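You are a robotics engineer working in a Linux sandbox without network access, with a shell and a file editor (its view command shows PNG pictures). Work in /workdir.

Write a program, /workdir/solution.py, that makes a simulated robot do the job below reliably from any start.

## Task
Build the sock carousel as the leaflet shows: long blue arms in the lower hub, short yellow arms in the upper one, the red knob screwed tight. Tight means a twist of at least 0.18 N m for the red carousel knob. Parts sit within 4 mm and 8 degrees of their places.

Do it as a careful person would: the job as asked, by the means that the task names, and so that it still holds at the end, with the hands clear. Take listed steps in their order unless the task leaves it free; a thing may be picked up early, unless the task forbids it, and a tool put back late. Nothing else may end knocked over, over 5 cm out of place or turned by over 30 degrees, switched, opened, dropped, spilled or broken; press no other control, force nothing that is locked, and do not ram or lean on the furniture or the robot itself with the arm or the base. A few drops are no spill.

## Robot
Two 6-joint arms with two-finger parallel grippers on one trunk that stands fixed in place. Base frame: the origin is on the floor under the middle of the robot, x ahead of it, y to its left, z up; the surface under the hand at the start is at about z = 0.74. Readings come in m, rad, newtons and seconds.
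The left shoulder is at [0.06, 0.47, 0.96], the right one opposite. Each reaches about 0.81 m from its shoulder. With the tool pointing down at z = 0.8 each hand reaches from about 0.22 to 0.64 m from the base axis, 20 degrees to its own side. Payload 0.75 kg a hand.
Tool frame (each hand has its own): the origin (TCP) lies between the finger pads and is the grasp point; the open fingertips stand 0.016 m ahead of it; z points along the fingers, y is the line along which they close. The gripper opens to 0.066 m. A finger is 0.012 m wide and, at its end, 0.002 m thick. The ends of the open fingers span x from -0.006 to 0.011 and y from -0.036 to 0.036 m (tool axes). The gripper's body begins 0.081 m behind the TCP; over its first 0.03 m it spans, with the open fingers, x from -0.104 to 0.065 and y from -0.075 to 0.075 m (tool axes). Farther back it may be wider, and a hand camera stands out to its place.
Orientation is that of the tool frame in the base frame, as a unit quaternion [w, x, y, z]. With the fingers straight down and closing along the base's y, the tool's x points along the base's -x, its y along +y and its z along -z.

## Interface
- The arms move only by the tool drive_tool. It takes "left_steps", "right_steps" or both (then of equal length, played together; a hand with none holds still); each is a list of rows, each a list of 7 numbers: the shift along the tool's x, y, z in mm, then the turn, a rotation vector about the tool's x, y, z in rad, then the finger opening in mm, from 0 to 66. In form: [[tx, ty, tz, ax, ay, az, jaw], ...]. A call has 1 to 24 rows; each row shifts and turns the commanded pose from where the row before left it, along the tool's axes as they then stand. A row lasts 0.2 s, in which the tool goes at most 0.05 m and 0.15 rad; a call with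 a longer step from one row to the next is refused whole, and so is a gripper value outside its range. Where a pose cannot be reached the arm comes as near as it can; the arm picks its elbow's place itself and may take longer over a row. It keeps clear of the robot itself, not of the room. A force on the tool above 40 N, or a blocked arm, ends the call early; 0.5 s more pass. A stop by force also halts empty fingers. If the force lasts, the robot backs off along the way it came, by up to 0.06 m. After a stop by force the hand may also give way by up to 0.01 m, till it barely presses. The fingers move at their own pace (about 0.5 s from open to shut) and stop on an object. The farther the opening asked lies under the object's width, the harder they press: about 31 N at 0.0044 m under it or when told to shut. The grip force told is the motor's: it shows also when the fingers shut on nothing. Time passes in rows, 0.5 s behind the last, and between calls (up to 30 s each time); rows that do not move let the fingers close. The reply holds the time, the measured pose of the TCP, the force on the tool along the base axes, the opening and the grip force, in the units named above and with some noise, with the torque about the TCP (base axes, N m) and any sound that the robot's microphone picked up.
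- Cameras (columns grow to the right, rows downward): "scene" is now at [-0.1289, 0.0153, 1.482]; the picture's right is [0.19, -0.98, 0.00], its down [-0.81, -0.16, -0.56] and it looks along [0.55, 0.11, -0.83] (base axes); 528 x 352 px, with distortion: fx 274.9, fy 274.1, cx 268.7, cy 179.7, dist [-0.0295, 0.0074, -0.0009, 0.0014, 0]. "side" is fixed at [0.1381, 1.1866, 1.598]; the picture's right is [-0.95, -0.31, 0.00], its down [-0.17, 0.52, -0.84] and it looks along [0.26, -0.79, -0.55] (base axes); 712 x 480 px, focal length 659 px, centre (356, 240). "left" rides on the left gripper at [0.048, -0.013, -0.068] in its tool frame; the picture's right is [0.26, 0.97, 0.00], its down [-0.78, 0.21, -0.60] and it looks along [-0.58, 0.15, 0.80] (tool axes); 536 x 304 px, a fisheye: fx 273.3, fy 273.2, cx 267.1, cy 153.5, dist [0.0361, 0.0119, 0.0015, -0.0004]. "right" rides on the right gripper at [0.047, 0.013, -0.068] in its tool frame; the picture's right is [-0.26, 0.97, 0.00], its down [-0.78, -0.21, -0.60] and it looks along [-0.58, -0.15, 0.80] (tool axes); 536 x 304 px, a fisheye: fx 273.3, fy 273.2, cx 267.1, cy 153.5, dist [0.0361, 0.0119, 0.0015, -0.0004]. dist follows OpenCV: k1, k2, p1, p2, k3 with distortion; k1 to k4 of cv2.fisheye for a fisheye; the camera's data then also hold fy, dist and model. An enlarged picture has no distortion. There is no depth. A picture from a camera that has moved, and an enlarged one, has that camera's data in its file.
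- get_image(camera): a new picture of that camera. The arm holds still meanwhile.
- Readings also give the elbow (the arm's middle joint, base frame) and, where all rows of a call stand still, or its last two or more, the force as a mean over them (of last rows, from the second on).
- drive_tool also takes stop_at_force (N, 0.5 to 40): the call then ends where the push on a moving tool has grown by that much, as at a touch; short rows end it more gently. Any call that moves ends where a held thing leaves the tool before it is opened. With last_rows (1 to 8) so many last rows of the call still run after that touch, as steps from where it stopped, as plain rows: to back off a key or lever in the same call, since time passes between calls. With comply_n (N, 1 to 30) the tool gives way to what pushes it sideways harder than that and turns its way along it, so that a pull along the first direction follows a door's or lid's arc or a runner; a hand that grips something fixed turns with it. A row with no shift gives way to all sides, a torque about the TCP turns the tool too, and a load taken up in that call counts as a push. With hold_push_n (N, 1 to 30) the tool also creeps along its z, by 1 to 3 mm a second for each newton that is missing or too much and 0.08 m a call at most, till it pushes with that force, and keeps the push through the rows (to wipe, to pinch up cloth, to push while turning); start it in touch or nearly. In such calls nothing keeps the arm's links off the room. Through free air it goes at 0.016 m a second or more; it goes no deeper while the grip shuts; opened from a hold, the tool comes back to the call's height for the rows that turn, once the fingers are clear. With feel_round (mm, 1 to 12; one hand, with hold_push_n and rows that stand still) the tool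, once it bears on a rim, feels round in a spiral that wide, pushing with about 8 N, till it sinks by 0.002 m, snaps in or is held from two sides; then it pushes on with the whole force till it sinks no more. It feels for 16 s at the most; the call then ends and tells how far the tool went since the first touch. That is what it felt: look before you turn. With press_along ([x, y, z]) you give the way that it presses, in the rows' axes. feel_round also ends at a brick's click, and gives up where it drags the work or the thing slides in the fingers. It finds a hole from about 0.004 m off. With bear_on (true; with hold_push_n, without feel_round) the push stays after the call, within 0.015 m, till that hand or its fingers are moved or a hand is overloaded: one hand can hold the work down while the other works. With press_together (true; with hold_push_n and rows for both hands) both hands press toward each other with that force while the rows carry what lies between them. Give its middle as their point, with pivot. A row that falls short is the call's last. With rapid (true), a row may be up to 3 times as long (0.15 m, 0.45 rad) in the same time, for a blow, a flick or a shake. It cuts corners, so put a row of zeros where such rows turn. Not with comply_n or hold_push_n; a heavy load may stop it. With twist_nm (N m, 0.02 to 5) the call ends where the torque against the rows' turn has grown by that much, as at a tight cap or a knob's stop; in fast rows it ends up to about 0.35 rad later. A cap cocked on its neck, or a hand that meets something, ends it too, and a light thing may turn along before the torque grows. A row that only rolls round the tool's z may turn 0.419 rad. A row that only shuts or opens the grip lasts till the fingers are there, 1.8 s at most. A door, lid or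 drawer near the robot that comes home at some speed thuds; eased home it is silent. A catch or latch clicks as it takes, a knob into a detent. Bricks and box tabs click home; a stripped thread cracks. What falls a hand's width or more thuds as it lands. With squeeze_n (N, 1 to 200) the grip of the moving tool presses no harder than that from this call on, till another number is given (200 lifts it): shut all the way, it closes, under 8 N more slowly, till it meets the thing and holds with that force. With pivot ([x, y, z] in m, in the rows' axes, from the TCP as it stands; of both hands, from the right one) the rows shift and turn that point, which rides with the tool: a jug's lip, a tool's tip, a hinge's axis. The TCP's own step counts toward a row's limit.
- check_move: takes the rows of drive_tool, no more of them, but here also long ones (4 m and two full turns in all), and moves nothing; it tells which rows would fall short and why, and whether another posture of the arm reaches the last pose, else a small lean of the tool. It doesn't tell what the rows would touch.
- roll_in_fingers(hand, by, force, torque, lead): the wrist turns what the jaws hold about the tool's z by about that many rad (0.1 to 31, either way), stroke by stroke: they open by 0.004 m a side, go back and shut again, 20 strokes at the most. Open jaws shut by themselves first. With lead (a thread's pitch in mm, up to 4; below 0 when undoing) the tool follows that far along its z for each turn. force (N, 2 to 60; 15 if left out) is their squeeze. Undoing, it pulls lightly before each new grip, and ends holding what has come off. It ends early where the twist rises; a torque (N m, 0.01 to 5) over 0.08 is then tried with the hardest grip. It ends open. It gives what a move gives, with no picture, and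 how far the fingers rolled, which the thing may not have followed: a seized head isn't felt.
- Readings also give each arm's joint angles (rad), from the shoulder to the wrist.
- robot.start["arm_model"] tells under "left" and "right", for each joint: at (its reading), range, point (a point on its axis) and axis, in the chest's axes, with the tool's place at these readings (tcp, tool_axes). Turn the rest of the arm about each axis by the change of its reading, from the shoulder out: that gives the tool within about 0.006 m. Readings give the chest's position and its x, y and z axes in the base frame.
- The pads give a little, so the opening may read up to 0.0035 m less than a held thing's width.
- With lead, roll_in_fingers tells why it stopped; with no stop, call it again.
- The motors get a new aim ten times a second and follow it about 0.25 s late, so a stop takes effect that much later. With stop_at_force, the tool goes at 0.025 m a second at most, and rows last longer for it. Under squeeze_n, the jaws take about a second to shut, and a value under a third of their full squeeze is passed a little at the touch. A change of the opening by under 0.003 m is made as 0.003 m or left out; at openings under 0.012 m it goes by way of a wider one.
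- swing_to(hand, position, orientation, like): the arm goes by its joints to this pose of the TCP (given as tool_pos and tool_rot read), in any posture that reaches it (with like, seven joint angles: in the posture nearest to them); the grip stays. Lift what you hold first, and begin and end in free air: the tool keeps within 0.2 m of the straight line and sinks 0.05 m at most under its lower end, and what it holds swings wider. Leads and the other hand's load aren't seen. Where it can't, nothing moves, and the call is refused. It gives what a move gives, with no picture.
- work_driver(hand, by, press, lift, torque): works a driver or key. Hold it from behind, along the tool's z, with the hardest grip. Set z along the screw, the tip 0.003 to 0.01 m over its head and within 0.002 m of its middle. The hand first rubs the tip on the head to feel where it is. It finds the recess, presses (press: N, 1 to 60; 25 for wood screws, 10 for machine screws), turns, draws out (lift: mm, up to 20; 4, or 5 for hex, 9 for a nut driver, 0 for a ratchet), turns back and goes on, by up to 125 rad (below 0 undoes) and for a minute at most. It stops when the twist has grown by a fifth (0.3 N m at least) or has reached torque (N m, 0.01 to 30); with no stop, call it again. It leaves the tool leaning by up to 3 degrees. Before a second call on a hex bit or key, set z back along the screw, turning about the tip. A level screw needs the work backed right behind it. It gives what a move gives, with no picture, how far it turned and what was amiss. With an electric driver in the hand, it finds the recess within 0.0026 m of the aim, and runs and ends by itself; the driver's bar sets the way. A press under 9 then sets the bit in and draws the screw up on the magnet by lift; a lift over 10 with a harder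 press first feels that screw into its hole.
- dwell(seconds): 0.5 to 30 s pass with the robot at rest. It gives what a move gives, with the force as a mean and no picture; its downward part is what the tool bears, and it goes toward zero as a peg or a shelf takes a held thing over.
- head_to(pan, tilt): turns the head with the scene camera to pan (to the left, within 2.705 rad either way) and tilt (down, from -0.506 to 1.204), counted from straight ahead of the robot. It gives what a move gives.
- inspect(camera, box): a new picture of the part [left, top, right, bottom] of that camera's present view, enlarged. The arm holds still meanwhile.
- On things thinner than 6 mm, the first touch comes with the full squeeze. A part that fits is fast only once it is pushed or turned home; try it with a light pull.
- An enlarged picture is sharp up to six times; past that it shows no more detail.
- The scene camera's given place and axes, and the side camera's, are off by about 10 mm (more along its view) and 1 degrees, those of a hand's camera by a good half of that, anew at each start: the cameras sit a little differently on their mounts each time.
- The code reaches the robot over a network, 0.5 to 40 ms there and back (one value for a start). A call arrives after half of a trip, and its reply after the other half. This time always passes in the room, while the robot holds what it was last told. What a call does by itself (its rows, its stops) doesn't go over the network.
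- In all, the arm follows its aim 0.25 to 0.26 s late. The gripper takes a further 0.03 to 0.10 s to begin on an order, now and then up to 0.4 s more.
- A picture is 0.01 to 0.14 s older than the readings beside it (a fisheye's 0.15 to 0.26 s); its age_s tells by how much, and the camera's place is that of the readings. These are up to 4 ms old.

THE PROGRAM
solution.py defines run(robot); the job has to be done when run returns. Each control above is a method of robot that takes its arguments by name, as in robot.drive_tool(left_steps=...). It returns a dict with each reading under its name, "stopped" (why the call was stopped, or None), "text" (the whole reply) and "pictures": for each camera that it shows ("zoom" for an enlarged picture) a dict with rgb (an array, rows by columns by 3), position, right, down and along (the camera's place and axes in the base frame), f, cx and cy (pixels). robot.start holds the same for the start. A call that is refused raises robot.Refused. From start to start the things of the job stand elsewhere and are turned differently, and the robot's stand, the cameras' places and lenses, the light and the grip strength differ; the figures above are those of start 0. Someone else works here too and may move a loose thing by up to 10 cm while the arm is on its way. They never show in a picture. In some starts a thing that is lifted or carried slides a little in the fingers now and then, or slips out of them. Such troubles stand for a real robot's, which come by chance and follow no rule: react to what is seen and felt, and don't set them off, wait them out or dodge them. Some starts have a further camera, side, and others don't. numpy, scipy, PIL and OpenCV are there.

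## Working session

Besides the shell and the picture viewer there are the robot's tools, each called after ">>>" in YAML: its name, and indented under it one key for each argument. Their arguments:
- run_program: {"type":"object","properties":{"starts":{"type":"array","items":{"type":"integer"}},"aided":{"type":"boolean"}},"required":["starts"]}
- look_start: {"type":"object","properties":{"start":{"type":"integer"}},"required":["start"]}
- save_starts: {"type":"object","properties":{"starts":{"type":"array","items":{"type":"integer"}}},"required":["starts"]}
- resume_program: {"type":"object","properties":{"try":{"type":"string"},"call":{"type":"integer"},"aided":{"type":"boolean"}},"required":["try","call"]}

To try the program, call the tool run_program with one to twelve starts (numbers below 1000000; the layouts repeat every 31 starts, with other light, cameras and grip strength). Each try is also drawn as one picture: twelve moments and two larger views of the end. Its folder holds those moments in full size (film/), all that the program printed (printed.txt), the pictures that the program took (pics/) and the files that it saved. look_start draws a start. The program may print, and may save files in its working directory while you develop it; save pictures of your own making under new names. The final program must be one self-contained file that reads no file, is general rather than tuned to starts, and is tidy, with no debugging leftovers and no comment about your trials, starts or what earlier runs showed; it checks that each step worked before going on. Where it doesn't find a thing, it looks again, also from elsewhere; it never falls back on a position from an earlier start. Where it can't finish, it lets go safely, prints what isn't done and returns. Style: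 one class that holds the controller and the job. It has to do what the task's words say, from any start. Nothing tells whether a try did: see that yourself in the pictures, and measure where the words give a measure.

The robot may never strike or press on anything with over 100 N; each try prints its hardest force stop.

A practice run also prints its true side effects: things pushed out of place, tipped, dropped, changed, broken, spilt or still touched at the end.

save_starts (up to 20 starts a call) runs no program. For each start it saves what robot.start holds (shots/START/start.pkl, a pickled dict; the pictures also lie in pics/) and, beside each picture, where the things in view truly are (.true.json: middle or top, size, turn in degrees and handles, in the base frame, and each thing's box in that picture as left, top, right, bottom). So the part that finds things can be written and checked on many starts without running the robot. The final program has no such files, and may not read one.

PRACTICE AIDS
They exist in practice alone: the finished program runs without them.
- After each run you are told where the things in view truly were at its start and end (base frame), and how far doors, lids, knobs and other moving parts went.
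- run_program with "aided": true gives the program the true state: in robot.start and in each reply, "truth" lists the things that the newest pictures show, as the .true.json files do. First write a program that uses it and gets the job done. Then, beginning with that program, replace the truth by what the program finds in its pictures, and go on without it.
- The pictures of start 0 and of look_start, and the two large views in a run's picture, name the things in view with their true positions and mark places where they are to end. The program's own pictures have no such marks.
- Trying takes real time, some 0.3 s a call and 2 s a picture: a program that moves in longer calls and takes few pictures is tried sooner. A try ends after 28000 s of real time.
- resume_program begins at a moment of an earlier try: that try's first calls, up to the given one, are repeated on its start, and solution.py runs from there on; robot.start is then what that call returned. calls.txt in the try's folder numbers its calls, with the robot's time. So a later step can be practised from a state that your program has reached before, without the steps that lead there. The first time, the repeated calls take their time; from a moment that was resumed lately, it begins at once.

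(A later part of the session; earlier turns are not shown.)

```bash
cd /workdir; cat src/32_mosaic.py src/35_search.py src/40_motion.py
```

```text
def stitched(tiles):
    """One picture from enlarged parts of the same view."""
    f = np.mean([tile["f"] for tile in tiles])
    corners = np.array([(np.array([(0, 0), tile["rgb"].shape[1::-1]]) - (tile["cx"], tile["cy"])) * f / tile["f"]
                        for tile in tiles])
    centre = -corners[:, 0].min(0)
    size = tuple((corners[:, 1].max(0) + centre).astype(int).tolist())
    total = np.zeros((size[1], size[0], 4), np.float32)
    for tile in tiles:
        scale, (rows, columns, _) = f / tile["f"], tile["rgb"].shape
        shift = centre - 0.5 - scale * (np.array([tile["cx"], tile["cy"]]) - 0.5)
        weight = np.outer(np.bartlett(rows), np.bartlett(columns))[..., None]
        part = cv2.warpAffine(np.float32(np.dstack([tile["rgb"] * weight, weight])), np.c_[scale * np.eye(2), shift], size)
        both = (part[..., 3] > 0.005) & (total[..., 3] > 0.005)
        if both.sum() > 200:
            part[..., :3] *= (total[both, :3] / total[both, 3:]).mean(0) / (part[both, :3] / part[both, 3:]).mean(0)
        total += part
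    return {**tiles[0], "rgb": total[..., :3] / (total[..., 3:] + 1e-9), "f": f, "cx": centre[0], "cy": centre[1]}


# ---------------------------------------------------------------------------- searching

PLAN = np.dstack([*np.mgrid[250:820:2.0, -620:700:2.0], np.zeros((285, 660))])


def silhouette(shot, screens):
    mask = np.zeros(shot.size[::-1], np.float32)
    for pose, piece, _ in screens:
        corners = carry(pose, piece.corners)
        if carry(inv(shot.pose), corners)[:, 2].min() > 10:
            hull = cv2.convexHull(np.clip(pixels(shot, corners) * 16, -1e5, 1e5).astype(np.int32))
            cv2.fillConvexPoly(mask, hull, 1, shift=4)
    return mask


def unexplained(shot, things):
    """1 where a picture shows neither the robot nor one of the things."""
    mask = (shot.rgb.max(2) > 0) * (1 - silhouette(shot, shot.screens + screens_of(things)))
    return cv2.erode(mask, np.ones((5, 5)), borderValue=0)


def merit(thing, doubt, shots, masks):
    """Fits a thing, and tells how much of the pictures it then explains."""
    model, area, shots = thing.shape, 0, [Record(**vars(shot)) for shot in shots]
    fit([thing], [doubt], shots, (10, 7, 5, 3, 2))
    if model.colour in (None, "wood"):
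        return thing.score
    for shot, mask in zip(shots, masks):
        covers = mask * silhouette(shot, screens_of([thing])[:model.shown])
        area += (covers * (np.minimum(layer(shot, model.colour), 0.6) - 0.15)).sum() * (norm((thing.pose - shot.pose)[:3, 3]) / shot.f) ** 2
    return area * thing.match


def plan_view(shots, masks, name, z):
    """The mean of the pictures' layers as they would look from straight above if all lay at one height."""
    total, count = 0, 0.5
    for shot, mask in zip(shots, masks):
        spots = pixels(shot, PLAN + z * UP)
        seen, view = sample(mask, spots), sample(layer(shot, name, 1), spots)
        usual = 0 if name in COLOURS else np.median(view[seen > 0.5])
        total, count = total + seen * (view - usual), count + seen
    return np.float32(total / count)


def stencil(length, width, rounding, rim, turn):
    """A filter for a rounded rectangle against the rim round it."""
    steps = np.arange(-(np.hypot(length, width) // 4 + rim), np.hypot(length, width) // 4 + rim + 1) * 2
    local = np.abs(carry(rz(-turn), block(steps, steps, (0,)))[:, :2]) - (length / 2, width / 2) + rounding
    outside = norm(np.maximum(local, 0), axis=1) + np.minimum(local.max(1), 0) - rounding
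    body, ring_round = np.clip(0.5 - outside / 2, 0, 1), np.clip(rim / 2 + 0.5 - np.abs(outside - 1 - rim / 2), 0, 1)
    return np.float32(body / body.sum() - ring_round / ring_round.sum()).reshape(len(steps), -1)


def blobs(shots, masks, sign, region, count):
    """The poses in a region at which the pictures show a sign most clearly."""
    best, poses = np.full(PLAN.shape[:2], -np.inf), np.zeros((*PLAN.shape[:2], 2))
    filters = [sign.polarity * stencil(*sign.outline, turn) for turn in sign.turns]
    for z in sign.heights:
        view = plan_view(shots, masks, sign.layer, TABLE + z)
        for turn, kernel in zip(sign.turns, filters):
            response = cv2.filter2D(view, -1, kernel)
            poses[response > best] = TABLE + z, turn
            best = np.maximum(best, response)
    best[~region], found = -np.inf, []
    for _ in range(count):
        index = np.unravel_index(best.argmax(), best.shape)
        found.append(at(*PLAN[index][:2], poses[index][0]) @ rz(poses[index][1]))
        best[(np.abs(carry(inv(found[-1]), PLAN)[..., :2]) < np.array(sign.outline[:2]) / 2 + 10).all(-1)] = -np.inf
    return found


def signs(model):
    """What gives a thing away from above, with the poses that it may then have."""
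    def sign(name, outline, heights, anchor, rests=(np.eye(4),), turns=(0,), polarity=1, count=2):
        return Record(layer=name, outline=outline, heights=heights, turns=turns, polarity=polarity, count=count,
                      poses=[rest @ at(*-np.array(anchor)) for rest in rests])

    if model.kind == "board":
        return [sign("wood", (260, 250, 0, 16), [8], 8 * UP, turns=range(-15, 16, 3), count=1)]
    if model.kind == "foot":
        return [sign("light", (150, 150, 75, 20), [10], 10 * UP, polarity=-1)]
    if model.kind == "arm":
        rests = [rz(turn) @ rx(roll) for turn in (0, 180) for roll in (0, 90, -90, 180)]
        return [sign(model.colour, (model.end + 5, 10, 0, 8), [8, 20, 32, 41], (model.end / 2 - 2.6, 0, 4.7), rests,
                     range(0, 180, 4), count=3)]
    if model.colour:
        width = HOLDS[model.kind][0]
        rests = [rz(turn) for turn in (range(0, 72, 9) if model.kind == "hub" else (0,))]
        return [sign(model.colour, (width, width, width / 2, 10), [20], 16 * UP, rests)]
    return [sign("white", (10, 10, 5, 5), model.height + np.array([0, 8]), model.height * UP, polarity=-1, count=3)]


class CarouselBuilder:
    """Finds the parts, calibrates both arms on them, and builds the carousel."""

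    def __init__(self, robot):
        self.robot = robot
        self.hands = self.left, self.right = [self.new_hand(name) for name in ("left", "right")]
        self.things, self.boards, self.sightings = [], [], []
        self.front, self.eye = np.array([300.0, 0, TABLE]), None
        self.random = np.random.default_rng(0)
        self.note(robot.start)

    def new_hand(self, name):
        start = self.robot.start
        hand = hand_from(start["arm_model"][name], np.array(start["chest position"]))
        hand.name, hand.side = name, np.sign(hand.shoulder[1])
        hand.mount = hand.nominal = inv(tool_reading(start, name)) @ camera_pose(start["pictures"][name])
        hand.offset, hand.band, hand.slack = np.zeros(6), np.zeros((2, 6)), np.zeros(6)
        hand.aim, hand.jaw, hand.held, hand.grip = None, 66.0, None, None
        return hand

    # ------------------------------------------------------------------------ moving

    def note(self, reply):
        """Takes over the readings of a reply."""
        self.reply, self.rested = reply, False
        for hand in self.hands:
            joints = hand.zero + hand.sign * np.degrees(reply[hand.name + "_joint angles"])[hand.moving]
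            hand.read = joints + joint_step(hand, joints, gap(forward(hand, joints), tool_reading(reply, hand.name)), 2)
            hand.width = reply[hand.name + "_width"] * 1000
            self.update(hand)

    def update(self, hand):
        hand.q = hand.read + hand.offset
        hand.pose = forward(hand, hand.q)
        if hand.held:
            hand.held.pose = hand.pose @ hand.grip

    def rest(self):
        if not self.rested:
            self.note(self.robot.dwell(seconds=0.5))
            self.rested = True

    def lead(self, hand, q, way):
        """The command that brings the joints to q against sag and friction when they move the given ways."""
        low, high = friction_band(hand, q) + hand.band
        return q - hand.offset + (low + high) / 2 + way * (high - low) / 2

    def learn(self, hand, moved):
        """Learns the friction from where the joints that moved freely came to rest."""
        for joint in np.flatnonzero(np.abs(moved) > 0.05):
            way = np.sign(moved[joint])
            miss = np.clip((hand.aim - self.lead(hand, hand.q, way))[joint], -0.4, 0.4)
            hand.band[:, joint] += miss * np.array([0.3, 0.15])[::-int(way)]

    def swing(self, hand, q):
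        """One move along a straight line in joint space."""
        before = hand.q
        aim = np.clip(self.lead(hand, q, np.clip((q - before) / 0.3, -1, 1)), hand.low, hand.high)
        pose, like = forward(hand, aim), np.zeros(7)
        like[hand.moving] = np.radians((aim - hand.zero) * hand.sign)
        self.note(self.robot.swing_to(
            hand=hand.name, position=(pose[:3, 3] / 1000).tolist(), like=like.tolist(),
            orientation=np.roll(Rotation.from_matrix(pose[:3, :3]).as_quat(), 1).tolist()))
        hand.aim = aim

    def drive(self, hand, aims, **options):
        """Plays commanded joint angles as rows.  False if the call was cut short."""
        rows, pose = [], forward(hand, hand.aim)
        for aim in aims:
            first, goal = pose, forward(hand, aim)
            step = gap(first, goal)
            count = int(max(norm(step[:3]) / 45, norm(step[3:]) / 0.14)) + 1
            for k in range(1, count + 1):
                following = between(first, goal, k / count)
                rows.append([*gap(pose, following).tolist(), float(hand.jaw)])
                pose = following
        for k in range(0, len(rows), 24):
            self.note(self.robot.drive_tool(**{hand.name + "_steps": rows[k:k + 24]}, **options))
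            if self.reply["stopped"] or " short" in self.reply["text"]:
                self.swing(hand, hand.q)
                return False
        hand.aim = aims[-1]
        return True

    def follow(self, hand, path, free=True, **options):
        """Moves through joint angles, a row for each."""
        before = hand.q
        ways = np.clip(np.diff([before, *path], axis=0) * len(path) / 0.2, -1, 1)
        aims = [self.lead(hand, q, way) for q, way in zip([before, *path], [ways[0], *ways])]
        done = self.drive(hand, aims, **options)
        hand.slack = ways[-1] * self.play(hand)
        if done and free:
            self.learn(hand, (hand.q - before) * (ways[-1] == np.sign(hand.q - before)))
        return done

    def play(self, hand):
        """Half the width of the band in which each joint sticks."""
        low, high = friction_band(hand, hand.q) + hand.band
        return np.maximum(high - low, 0.1) / 2

    def shift(self, hand, vector, pitch=4.0, **options):
        """Shifts the command without turning it, which the arm follows more finely than a turn."""
        command = forward(hand, hand.aim)
        count = min(int(norm(vector) / pitch) + 1, 24)
        row = [*(command[:3, :3].T @ vector / count).tolist(), 0, 0, 0, float(hand.jaw)]
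        before = hand.q
        self.note(self.robot.drive_tool(**{hand.name + "_steps": [row] * count}, **options))
        options = postures(hand, at(*vector) @ command)
        if self.reply["stopped"] or " short" in self.reply["text"] or not options:
            self.swing(hand, hand.q)
            raise RuntimeError("the %s hand was stopped" % hand.name)
        aim = min(options, key=lambda option: np.abs(option - hand.aim).max())
        moved, play = hand.q - before, self.play(hand)
        hand.slack = np.clip(hand.slack + aim - hand.aim - moved, -play, play)
        along = (np.abs(moved) > 0.08) & (moved * (aim - hand.aim) > 0)
        hand.slack[along], hand.aim = (np.sign(moved) * play)[along], aim

    def creep(self, hand, point, target, pitch=4.0):
        """Shifts the command so that a point of the tool's frame gets to a target, taking up the joints' play."""
        motion, play = jacobian(hand, hand.q), self.play(hand)
        effect = hand.pose[:3, :3] @ (adjoint(at(*point)) @ motion)[:3]
        rates = np.transpose([joint_step(hand, hand.q, np.r_[axis, 0, 0, 0]) for axis in hand.pose[:3, :3]])
        vector = error = target - carry(hand.pose, point)
        for _ in range(80):
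            taken = hand.slack + rates @ vector
            vector = vector + 0.4 * (error - effect @ (taken - np.clip(taken, -play, play)))
        self.shift(hand, vector, pitch)
        return target - carry(hand.pose, point)

    def line(self, hand, q, goal, pitch):
        """Joint angles along the straight line from a posture to a tool pose, or None."""
        first, path = forward(hand, q), []
        step = gap(first, goal)
        count = int(max(norm(step[:3]), norm(step[3:]) * 150) / pitch) + 1
        for k in range(1, count + 1):
            options = postures(hand, between(first, goal, k / count))
            q, last = min(options, key=lambda option: np.abs(option - q).max(), default=q + 360), q
            if np.abs(q - last).max() > 4 + pitch or (q < hand.low + 1).any() or (q > hand.high - 1).any():
                return None
            path.append(q)
        return path

    def glide(self, hand, goal, pitch=12, **options):
        """Moves the tool straight to a pose, a pitch in mm for each row."""
        path = self.line(hand, hand.q, goal, pitch)
        if path is None:
            raise RuntimeError("a straight move is out of reach")
        return self.follow(hand, path, **options)

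    def set_jaw(self, hand, opening, squeeze=200):
        hand.jaw = opening
        self.note(self.robot.drive_tool(**{hand.name + "_steps": [[0, 0, 0, 0, 0, 0, float(opening)]] * 2},
                                        squeeze_n=squeeze))

    # ------------------------------------------------------------------------ keeping clear

    def obstacles(self, hand, but=(), extra=()):
        """Points on all that a hand could meet."""
        clouds = [carry(thing.pose, thing.shape.points) for thing in (*self.things, *self.boards, *extra)
                  if thing is not hand.held and thing not in but]
        other = self.other(hand)
        _, elbow, wrist, tool = links(other, other.q)
        clouds += [carry(tool, HAND_POINTS), carry(elbow, FOREARM_POINTS), LEAFLET_ROOM + self.front]
        clouds += [carry(pose, FINGER_POINTS * (1, sign, 1)) for pose, sign in zip(finger_poses(tool, other.jaw), (1, -1))]
        return np.vstack(clouds)

    def other(self, hand):
        return self.right if hand is self.left else self.left

    def floor(self, points):
        """The height of the table, a board or the robot's stand under points."""
        level = np.where(points[:, 0] < STAND_FRONT, STAND_TOP, TABLE)
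        for board in self.boards:
            over = (np.abs(carry(inv(board.pose), points)[:, :2]) < board.shape.half).all(1)
            level[over] = TABLE + BOARD_TOP
        return level

    def clearance(self, hand, q, cloud, jaw, load=None, limit=60.0):
        """The least room that the arm, its hand and what it carries have in a posture."""
        _, elbow, wrist, tool = links(hand, q)
        local = carry(inv(tool), cloud)
        local = local[norm(local - (0, 0, -80), axis=1) < 220 + limit]
        bodies = [(pose, piece, 0) for pose, piece in zip(finger_poses(np.eye(4), jaw), FINGERS)]
        bodies += [(np.eye(4), piece, BODY_ROOM) for piece in HAND_BODY]
        if load:
            bodies += [(load.grip, piece, 0) for piece in load.shape.solids]
        room = limit
        for pose, piece, pad in bodies:
            room = min(room, distance(piece, carry(inv(pose), local), room + pad) - pad)
        corners = np.vstack([carry(tool @ pose, piece.corners) - pad * UP for pose, piece, pad in bodies]
                            + [wrist[:3, 3] - WRIST_RADIUS * UP])
        along = carry(inv(elbow), cloud)
        along[:, 2] -= np.clip(along[:, 2], 0, hand.fore)
        return min(room, (corners[:, 2] - self.floor(corners)).min(), norm(along, axis=1).min() - WRIST_RADIUS)

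    def load(self, hand):
        return hand.held and Record(shape=hand.held.shape, grip=hand.grip)

    def passable(self, hand, a, b, cloud, margin):
        """Whether the line in joint space keeps a margin, which may be less near its ends."""
        def room(q):
            return self.clearance(hand, q, cloud, hand.jaw, self.load(hand))

        poses = [forward(hand, a + (b - a) * share) for share in np.linspace(0, 1, 5)]
        length = sum(norm(gap(p, q) * (1, 1, 1, 130, 130, 130)) for p, q in zip(poses, poses[1:])) + 1
        first, last, done = room(a), room(b), 8
        while done < length:
            spare = room(a + (b - a) * done / length) - min(
                margin, first - 3 + 0.15 * done, last - 3 + 0.15 * (length - done))
            if spare < 0:
                return False
            done += 10 + spare
        return True

    def raised(self, hand, q):
        """Postures above and behind one."""
        pose, found = forward(hand, q), []
        home = unit((hand.shoulder - pose[:3, 3]) * (1, 1, 0))
        for rise, back in (60, 0), (130, 30), (60, 90), (220, 90):
            options = postures(hand, at(*(rise * UP + back * home)) @ pose)
            options = [option for option in options if (option > hand.low + 3).all() and (option < hand.high - 3).all()]
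            found += sorted(options, key=lambda option: np.abs(option - q).max())[:1]
        return found

    def route(self, hand, goal, margin=25):
        """Postures through which the hand gets to a goal in free air, or None."""
        cloud = self.obstacles(hand)
        if self.passable(hand, hand.q, goal, cloud, margin):
            return [goal]
        park = self.park_posture(hand)
        vias = [*self.raised(hand, hand.q), *self.raised(hand, goal), *self.raised(hand, (hand.q + goal) / 2),
                park, np.r_[park[:5], hand.q[5]], np.r_[park[:5], goal[5]]]
        nodes = [hand.q, goal, *(via for via in vias
                                 if self.clearance(hand, via, cloud, hand.jaw, self.load(hand)) > margin)]
        pace = np.array([1, 1, 1, 0.5, 0.5, 0.3])
        costs = np.array([[np.abs((a - b) * pace).max() + 15 for b in nodes] for a in nodes])
        costs[0, 1], checked = np.inf, set()
        while True:
            lengths, previous = dijkstra(costs, indices=0, return_predecessors=True)
            if np.isinf(lengths[1]):
                return None
            way = [1]
            while way[0]:
                way.insert(0, previous[way[0]])
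            for i, j in zip(way, way[1:]):
                if (i, j) not in checked and not self.passable(hand, nodes[i], nodes[j], cloud, margin):
                    costs[i, j] = np.inf
                    break
                checked.add((i, j))
            else:
                return [nodes[i] for i in way[1:]]

    def travel(self, hand, goal):
        way = self.route(hand, goal) or self.route(hand, goal, 10)
        if way is None:
            raise RuntimeError("no free way for the %s hand" % hand.name)
        while way:
            places = np.array([forward(hand, q)[:3, 3] for q in np.linspace(hand.q, way[0], 9)])
            bulge = norm(places - np.linspace(places[0], places[-1], 9), axis=1).max()
            if bulge > 130 or places[:, 2].min() < min(places[0, 2], places[-1, 2]) - 30:
                way.insert(0, (hand.q + way[0]) / 2)
            else:
                self.swing(hand, way.pop(0))

    def park_posture(self, hand):
        return inverse(hand, at(300, hand.shoulder[1] + 60 * hand.side, 1030) @ rz(15 * hand.side) @ ry(170))

    def park(self, hand):
        self.travel(hand, self.park_posture(hand))
```

```bash
cd /workdir; cat src/50_looking.py src/55_calibrating.py src/60_finding.py src/70_handling.py
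```

```text
    # ------------------------------------------------------------------------ looking

    def screens(self):
        """The robot's hands and forearms, which hide things from the cameras."""
        found = []
        for hand in self.hands:
            found += [(pose, piece, None) for pose, piece in zip(finger_poses(hand.pose, hand.width), FINGERS)]
            found += [(hand.pose, piece, None) for piece in HAND_BODY[:3]]
            found.append((links(hand, hand.q)[1], FOREARM, None))
        return found

    def enlarged(self, camera, spots, most):
        lens = self.robot.start["pictures"][camera]
        boxes = boxes_over(spots * lens["f"] + (lens["cx"], lens["cy"]), np.array(lens["rgb"].shape[1::-1]), most,
                           1.5 if camera == "scene" else 1)
        self.rest()
        return stitched([self.robot.inspect(camera=camera, box=box)["pictures"]["zoom"] for box in boxes])

    def snap(self, hand, points, margin=12, most=300):
        """An enlarged picture from a hand's camera that holds the points."""
        self.rest()
        pose = hand.pose @ hand.mount
        local = (carry(inv(pose), points)[:, None] + ring(margin, 0, 8)).reshape(-1, 3)
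        aside = norm(local[:, :2], axis=1, keepdims=True)
        spots = local[:, :2] / aside * np.minimum(np.arctan2(aside, local[:, 2:]), 0.9)
        shot = shot_from(self.enlarged(hand.name, spots, most), pose)
        shot.hand, shot.read, shot.screens = hand, hand.read, self.screens()
        return shot

    def overview(self, points, margin=15):
        """An enlarged picture from the scene camera that holds the points."""
        local = (carry(inv(self.eye), points)[:, None] + ring(margin, 0, 8)).reshape(-1, 3)
        shot = shot_from(self.enlarged("scene", local[:, :2] / local[:, 2:], 85), self.eye)
        shot.screens, shot.doubt = self.screens(), (1.0, 0.05)
        return shot

    def viewpoint(self, hand, points, span, bearing, rise, roll=None, extra=(), screens=()):
        """A free posture from which the hand's camera sees points from about a bearing and an elevation."""
        cloud, target = self.obstacles(hand, extra=extra), (points.min(0) + points.max(0)) / 2
        sight, options = unit(hand.mount[:3, :3] @ (0, -0.17, 1)), []
        held = swing_onto(sight, UP) @ at(*-hand.mount[:3, 3])
        for turn, tilt, far in itertools.product(range(-80, 81, 20), (0, -12, 12, -25), (1, 1.3)):
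            view = at(*target) @ rz(bearing + turn) @ ry(-90 - min(rise + tilt, 90)) @ at(z=-span * far)
            for spin in range(-180, 180, 24):
                q = inverse(hand, view @ rz(spin) @ held, 8)
                if q is not None:
                    effort = np.abs(q - hand.q).max() / 6 if roll is None else abs(q[5] - roll)
                    options.append((abs(turn) * np.cos(np.radians(rise)) + abs(tilt) + 40 * (far - 1) + effort + abs(q[3]) / 6, q))
        best, least = None, np.inf
        for cost, q in sorted(options, key=lambda option: option[0]):
            if cost > least:
                break
            cost += 150 * self.hidden(hand, q, points, screens)
            if cost < least and self.clearance(hand, q, cloud, hand.jaw, self.load(hand)) > 25:
                best, least = q, cost
        return best

    def hidden(self, hand, q, points, screens=()):
        """The share of points that a hand's camera would not see from a posture."""
        tool = forward(hand, q)
        camera = tool @ hand.mount
        fingers = [(pose, piece, None) for pose, piece in zip(finger_poses(tool, hand.jaw - 4), FINGERS)]
        local = carry(inv(camera), points)
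        return (covered(camera[:3, 3], points, [*fingers, *screens]) | (np.abs(local[:, 1]) > 0.55 * local[:, 2])).mean()

    def look(self, hand, points, span, bearing, rise, margin=12, most=300, **options):
        """Takes a hand's camera to see points; gives its picture, or None where it cannot get to."""
        q = self.viewpoint(hand, points, span, bearing, rise, **options)
        if q is None:
            return None
        self.travel(hand, q)
        return self.snap(hand, points, margin, most)

    def locate(self, thing, shots, span, turns=(0,), doubt=(8, 6)):
        """Searches a thing within a span of where it is expected, and fits it to the pictures."""
        shifts = np.vstack([grid(span, 2.5) + (0, 0, z) for z in ((-5, 0, 5) if len(shots) > 1 else (0,))])
        middle, best = thing.shape.middle, (-np.inf, None)
        for turn in turns:
            trial = Record(shape=thing.shape, pose=at(*carry(thing.pose, middle)) @ rz(turn) @ placed(thing.pose, 0) @ at(*-middle))
            scores = slide(trial, shots, shifts, 2.5)
            if scores.max() > best[0]:
                best = scores.max(), at(*shifts[scores.argmax()]) @ trial.pose
        thing.pose = best[1]
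        fit([thing], [spread(*doubt)], [Record(**vars(shot)) for shot in shots], (20, 14, 10, 6, 4, 3, 2))
        return thing.match

    # ------------------------------------------------------------------------ calibrating

    def camera(self, hand, read):
        return forward(hand, read + hand.offset) @ hand.mount

    def record(self, thing, shot):
        """Keeps where one picture shows a thing, as seen from the camera."""
        seen = Record(shape=thing.shape, pose=thing.pose)
        still = Record(**{**vars(shot), "doubt": (0.01, 0.001)})
        covariance = fit([seen], [spread(10, 10)], [still], (3, 2))
        if seen.match > 0.6:
            lever = adjoint(inv(shot.pose) @ seen.pose)
            covariance += lever @ np.diag(spread(0.2, 0.1) ** 2) @ lever.T
            self.sightings.append(Record(hand=shot.hand, read=shot.read, relative=inv(still.pose) @ seen.pose,
                                         weight=inv(np.linalg.cholesky(covariance)), place=thing.place))

    def calibrate(self):
        """Finds the joint offsets and camera mounts with which all sightings of each thing agree."""
        places = list({id(sighting.place): sighting.place for sighting in self.sightings}.values())
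        first = {id(body): 12 * k for k, body in enumerate(self.hands)}
        first.update({id(place): 24 + 6 * k for k, place in enumerate(places)})
        stiffness = np.concatenate([[0.6, 0.6, 0.6, 2, 2, 2], spread(7, 0.6)] * 2 + [spread(100, 30)] * len(places)) ** -2.0
        for tolerance in 1e5, 1e3, 100, 30, 30:
            normal, pull = np.diag(stiffness), np.zeros(len(stiffness))
            pull[:24] = stiffness[:24] * np.concatenate([np.r_[-hand.offset, gap(hand.mount, hand.nominal)]
                                                         for hand in self.hands])
            for place in places:
                if place.flat:
                    index = first[id(place)] + np.array([2, 3, 4])
                    weights = np.array([2, 0.002, 0.002]) ** -2.0
                    normal[index, index] += weights
                    pull[index] += weights * (TABLE - place.pose[2, 3], -place.pose[2, 1], place.pose[2, 0])
            for sighting in self.sightings:
                hand, relative = sighting.hand, sighting.relative
                miss = sighting.weight @ gap(self.camera(hand, sighting.read) @ relative, sighting.place.pose)
                slopes = sighting.weight @ np.c_[adjoint(hand.mount @ relative) @ jacobian(hand, sighting.read + hand.offset),
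                                                 adjoint(relative), -np.eye(6)]
                index = np.r_[first[id(hand)] + np.arange(12), first[id(sighting.place)] + np.arange(6)]
                sighting.miss, trust = norm(miss), 1 / (1 + miss @ miss / tolerance)
                normal[np.ix_(index, index)] += trust * slopes.T @ slopes
                pull[index] += trust * slopes.T @ miss
            steps = np.linalg.solve(normal, pull).reshape(-1, 6)
            for hand, offset, mount in zip(self.hands, steps[0:4:2], steps[1:4:2]):
                hand.offset, hand.mount = hand.offset + offset, nudge(hand.mount, mount)
                self.update(hand)
            for place, step in zip(places, steps[4:]):
                place.pose = nudge(place.pose, step)

    def calibrate_on(self, hand, hub):
        """Looks at a hub from all round, and calibrates the hand after each look."""
        home = heading(hand.shoulder - hub.pose[:3, 3])
        hub.place, turns = Record(pose=hub.pose, flat=False), range(0, 72, 9)
        for turn, rise, roll in (0, 70, 0), (0, 80, -110), (50, 45, 0), (0, 35, 0), (-50, 45, 0), (0, 80, 110):
            shot = self.look(hand, carry(hub.pose, hub.shape.key), 130, home + turn, rise, 15 + 3 * len(turns), roll=roll)
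            seen = Record(shape=hub.shape, pose=hub.pose, place=hub.place)
            if shot and self.locate(seen, [shot], 40, turns) > 0.7:
                if len(turns) > 1:
                    hub.place.pose, turns = seen.pose, (0,)
                self.record(seen, shot)
                self.calibrate()
                hub.pose = hub.place.pose

    # ------------------------------------------------------------------------ finding

    def seat_on_floor(self, thing, eye):
        """Slides a thing along the line of sight till it rests on the table, a board or a rack."""
        for _ in range(2):
            points = carry(thing.pose, thing.shape.points)
            drop = (points[:, 2] - self.floor(points)).min()
            if thing.shape.kind == "arm" and thing.pose[2, 2] > 0.9 and any(self.on_rack(thing, board) for board in self.boards):
                drop = thing.pose[2, 3] - TABLE - RAIL_TOP
            ray = points.mean(0) - eye
            thing.pose = at(*-ray * drop / ray[2]) @ thing.pose

    def on_rack(self, arm, board):
        x, y, _ = carry(inv(board.pose) @ arm.pose, [(0, 0, 0), (arm.shape.end, 0, 0)]).T
        return x.min() < 21 and x.max() > 63 and abs(y.mean()) < 100

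    def search(self, name, shots, region):
        """The pose in which a thing that is not yet known fits the pictures best."""
        model, known = SHAPES[name], screens_of(self.things + self.boards)
        masks, found = [unexplained(shot, self.things) for shot in shots], []
        views = [Record(**{**vars(shot), "screens": shot.screens + known}) for shot in shots]
        shifts = np.vstack([grid(9, 3) + (0, 0, z) for z in ((-4, 0, 4) if len(shots) > 1 else (0,))])
        doubts = [spread((8, 8, 2), (0.2, 0.2, 3))] if model.kind in ("board", "foot") else [spread(5, 0.7), spread(5, 8)]
        groups = [slice(None)] + [slice(k, k + 1) for k in range(len(shots)) if len(shots) > 1]
        for group, sign in itertools.product(groups, signs(model)):
            for blob in blobs(shots[group], masks[group], sign, region, sign.count):
                trials = [Record(name=name, shape=model, pose=blob @ pose, fitted=False) for pose in sign.poses]
                for trial in trials:
                    if len(shots[group]) == 1 and model.kind != "board":
                        self.seat_on_floor(trial, shots[group][0].pose[:3, 3])
                    scores = slide(trial, views, shifts, 2.5)
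                    trial.pose, trial.score = at(*shifts[scores.argmax()]) @ trial.pose, scores.max()
                for trial, doubt in itertools.product(sorted(trials, key=lambda trial: -trial.score)[:4], doubts):
                    found.append(Record(**vars(trial)))
                    found[-1].merit = merit(found[-1], doubt, views, masks)
                best = max(found, key=lambda trial: trial.merit)
                if best.match > 0.7:
                    return best
        return best

    def area(self, side):
        """Where on the table the things of a side (1 is left, 0 the middle) may be."""
        x, y = PLAN[..., 0] - self.front[0], PLAN[..., 1] - self.front[1]
        return (x > 0) & (x < np.where(np.abs(y) < 290, 400, 440)) & (np.abs(y - 290 * side) < (290 if side else 200))

    def first_look(self):
        """Finds everything roughly with the scene camera."""
        self.note(self.robot.head_to(pan=0, tilt=0.87))
        self.rest()
        self.eye = camera_pose(self.robot.get_image(camera="scene")["pictures"]["scene"])
        shot = self.overview(block((260, 780), (-520, 640), (TABLE, TABLE + 60)))
        self.boards = [self.search(hand.name + " board", [shot], self.area(hand.side)) for hand in self.hands]
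        self.find_table_edge(shot)
        self.foot = self.search("foot", [shot], self.area(0))
        self.things = [self.foot]
        for hand in self.hands:
            for name in PARTS[hand.name]:
                self.things.append(self.search(name, [shot], self.area(hand.side)))
        return shot

    def find_table_edge(self, shot):
        middle = np.mean([board.pose[:3, 3] for board in self.boards], 0)
        view = plan_view([shot], [unexplained(shot, [])], "white", TABLE)
        profile = np.median(view[:, np.abs(PLAN[0, :, 1] - middle[1]) < 420], 1)
        rises = np.flatnonzero((profile[3:] - profile[:-3] > 0.07) & (PLAN[3:, 0, 0] < middle[0] - 165))
        self.front = np.array([PLAN[rises[-1] + 1, 0, 0] if len(rises) else middle[0] - 190, middle[1], TABLE])

    def calibrate_all(self, shot):
        """Calibrates both hands on the hubs and the foot, then the scene camera on the same things."""
        foot, marks = self.foot, [self.foot, self.thing("blue hub"), self.thing("yellow hub")]
        rough, key = [mark.pose[:3, 3] for mark in marks], self.foot.shape.key
        foot.place = Record(pose=foot.pose, flat=True)
        for hand, hub in zip(self.hands, marks[1:]):
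            self.calibrate_on(hand, hub)
            for points, span, rise in (key[key[:, 2] < 60], 230, 50), (key[key[:, 2] > 150], 150, 30):
                view = self.look(hand, carry(foot.pose, points), span, heading(hand.shoulder - foot.pose[:3, 3]), rise, 30)
                if view and self.locate(foot, [view], 35, doubt=(8, 0.5)) > 0.5:
                    self.record(foot, view)
            self.calibrate()
            foot.pose = foot.place.pose
            self.park(hand)
        for mark in marks:
            mark.pose = mark.place.pose
        shot.pose, shot.doubt = at(*np.mean([mark.pose[:3, 3] for mark in marks] - np.array(rough), 0)) @ shot.pose, (15, 1.5)
        fit(marks, [spread(0.3, 0.1)] * 3, [shot], (20, 14, 10, 6, 4, 3, 2))
        self.eye = shot.pose
        self.find_table_edge(shot)

    def thing(self, name):
        return next(thing for thing in self.things if thing.name == name)

    def loose(self, hand):
        return [thing for thing in self.things if thing.name in PARTS[hand.name] and not thing.fitted]

    def survey(self, hand):
        """Finds the board and the loose parts of a hand's side in pictures from three places."""
        board, loose = self.boards[self.hands.index(hand)], self.loose(hand)
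        points = np.vstack([carry(board.pose, board.shape.solids[0].corners)]
                           + [carry(thing.pose, thing.shape.key[:6]) for thing in loose if thing.match > 0.6])
        shots = [self.overview(points, 60)]
        shots += [self.look(hand, points, 300, bearing * hand.side, rise, 40, 170) for bearing, rise in ((180, 85), (90, 50))]
        self.interpret(hand, [shot for shot in shots if shot])
        return shots

    def interpret(self, hand, shots):
        board, loose = self.boards[self.hands.index(hand)], self.loose(hand)
        self.things = [thing for thing in self.things if thing not in loose]
        self.boards.remove(board)
        board = self.search(board.name, shots, self.area(hand.side))
        self.boards.insert(self.hands.index(hand), board)
        shots[0].doubt, flat = (5, 0.1), spread(5, (0.5, 0.5, 3))
        fit([board], [flat], shots, (10, 7, 5, 3, 2))
        shots[0].doubt = (1, 0.05)
        for thing in loose:
            self.things.append(self.search(thing.name, shots, self.area(hand.side)))
        good = [thing for thing in self.loose(hand) if thing.match > 0.5]
        fit([board, *good], [flat] + [spread(3, 3)] * len(good), shots, (5, 3, 2, 2))

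    def examine(self, hand, thing):
        """Finds a loose part afresh in two close pictures; False if it is no longer there."""
        middle, points = carry(thing.pose, thing.shape.middle), carry(thing.pose, thing.shape.key)
        home, span = heading(hand.shoulder - middle), 110 + 1.2 * thing.shape.radius
        across = home + wrap(heading(thing.pose[:3, 0]) + 90 - home, 180) if thing.shape.kind == "arm" else home
        screens = screens_of([other for other in self.things + self.boards if other is not thing])
        shots = [self.look(hand, points, span, bearing, rise, 25, screens=screens) for bearing, rise in ((across, 42), (home, 88))]
        shots = [shot for shot in shots if shot]
        self.things.remove(thing)
        found = self.search(thing.name, shots, norm(PLAN[..., :2] - middle[:2], axis=2) < 30) if shots else None
        self.things.append(thing)
        thing.match = found.match if found else 0
        if thing.match > 0.55:
            thing.pose = found.pose
        return thing.match > 0.55

    # ------------------------------------------------------------------------ handling

    def fine(self, hand, pose):
        """The posture for a tool pose if it is one in which the arm can be guided finely."""
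        q = inverse(hand, pose, 6)
        return q if q is not None and abs(q[4]) > 14 and q[2] > 24 else None

    def sweep(self, hand, q, goal, cloud, jaw, load=None, pitch=10):
        """The least room along a straight move, and the posture at its end."""
        path = self.line(hand, q, goal, pitch)
        if path is None:
            return -np.inf, q
        return min(self.clearance(hand, step, cloud, jaw, load, 8) for step in path), path[-1]

    def reach_for(self, hand, thing, grasp, cloud):
        """How to get to a grasp and lift the thing: the room there is, the opening and the pose before it."""
        tool = thing.pose @ grasp.tool
        q = inverse(hand, tool, 6)
        if q is None or self.line(hand, q, at(z=45) @ tool, 15) is None:
            return None
        own = carry(thing.pose, thing.shape.points)
        for jaw in sorted({min(66, grasp.width + spare) for spare in (20, 13)}, reverse=True):
            room = self.clearance(hand, q, cloud, jaw, None, 8)
            if room < 0.3 or self.clearance(hand, q, own, jaw, None, 8) < 0.5:
                continue
            for back in at(z=40) @ tool, tool @ at(z=-45), at(z=30) @ tool @ at(z=-25):
                way, above = self.sweep(hand, q, back, np.vstack([cloud, own]), jaw)
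                if way > 0.5:
                    return Record(grasp=grasp, room=room, jaw=jaw, above=above, q=q)
        return None

    def approach(self, hand, tool, via):
        """Brings the empty hand from above a pose to it; gives how far it stays off."""
        tip = np.array([0.0, 0, 10])
        back = unit(via - tool[:3, 3])
        self.glide(hand, at(*back * 22) @ tool)
        for rest in 17, 8, 0:
            miss = self.creep(hand, tip, carry(tool, tip) + back * rest)
            if norm(miss) > 1.5:
                miss = self.creep(hand, tip, carry(tool, tip) + back * (rest - 1))
            if norm(miss) > 5:
                break
        return norm(carry(tool, tip) - carry(hand.pose, tip))

    def take(self, hand, thing, plan, squeeze=200):
        """Closes the hand on a thing; True if it holds it."""
        tool = thing.pose @ plan.grasp.tool
        self.travel(hand, plan.above)
        hand.jaw = plan.jaw
        if self.approach(hand, tool, forward(hand, plan.above)[:3, 3]) < 4:
            self.set_jaw(hand, 0, squeeze)
            if abs(hand.width - plan.grasp.width + 1.5) < 3.5:
                hand.held, hand.grip = thing, gripped(inv(hand.pose) @ thing.pose, plan.grasp, thing.shape)
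                self.update(hand)
                return True
            self.set_jaw(hand, plan.jaw)
        self.glide(hand, forward(hand, plan.above))
        return False

    def let_go(self, hand, jaw):
        thing, hand.held = hand.held, None
        self.set_jaw(hand, jaw)
        return thing

    def withdraw(self, hand):
        """Takes the open hand away from a thing by the way that has most room."""
        cloud, tool = self.obstacles(hand), hand.pose
        level = unit(tool[:3, 2] * (1, 1, 0))
        goals = [tool @ at(z=-50), at(z=45) @ tool, at(z=25) @ tool @ at(z=-35), at(*(15 * UP - 50 * level)) @ tool,
                 tool @ at(z=-25)]
        rooms = [self.sweep(hand, hand.q, goal, cloud, hand.jaw)[0] - 0.1 * k for k, goal in enumerate(goals)]
        self.glide(hand, goals[int(np.argmax(rooms))])
```

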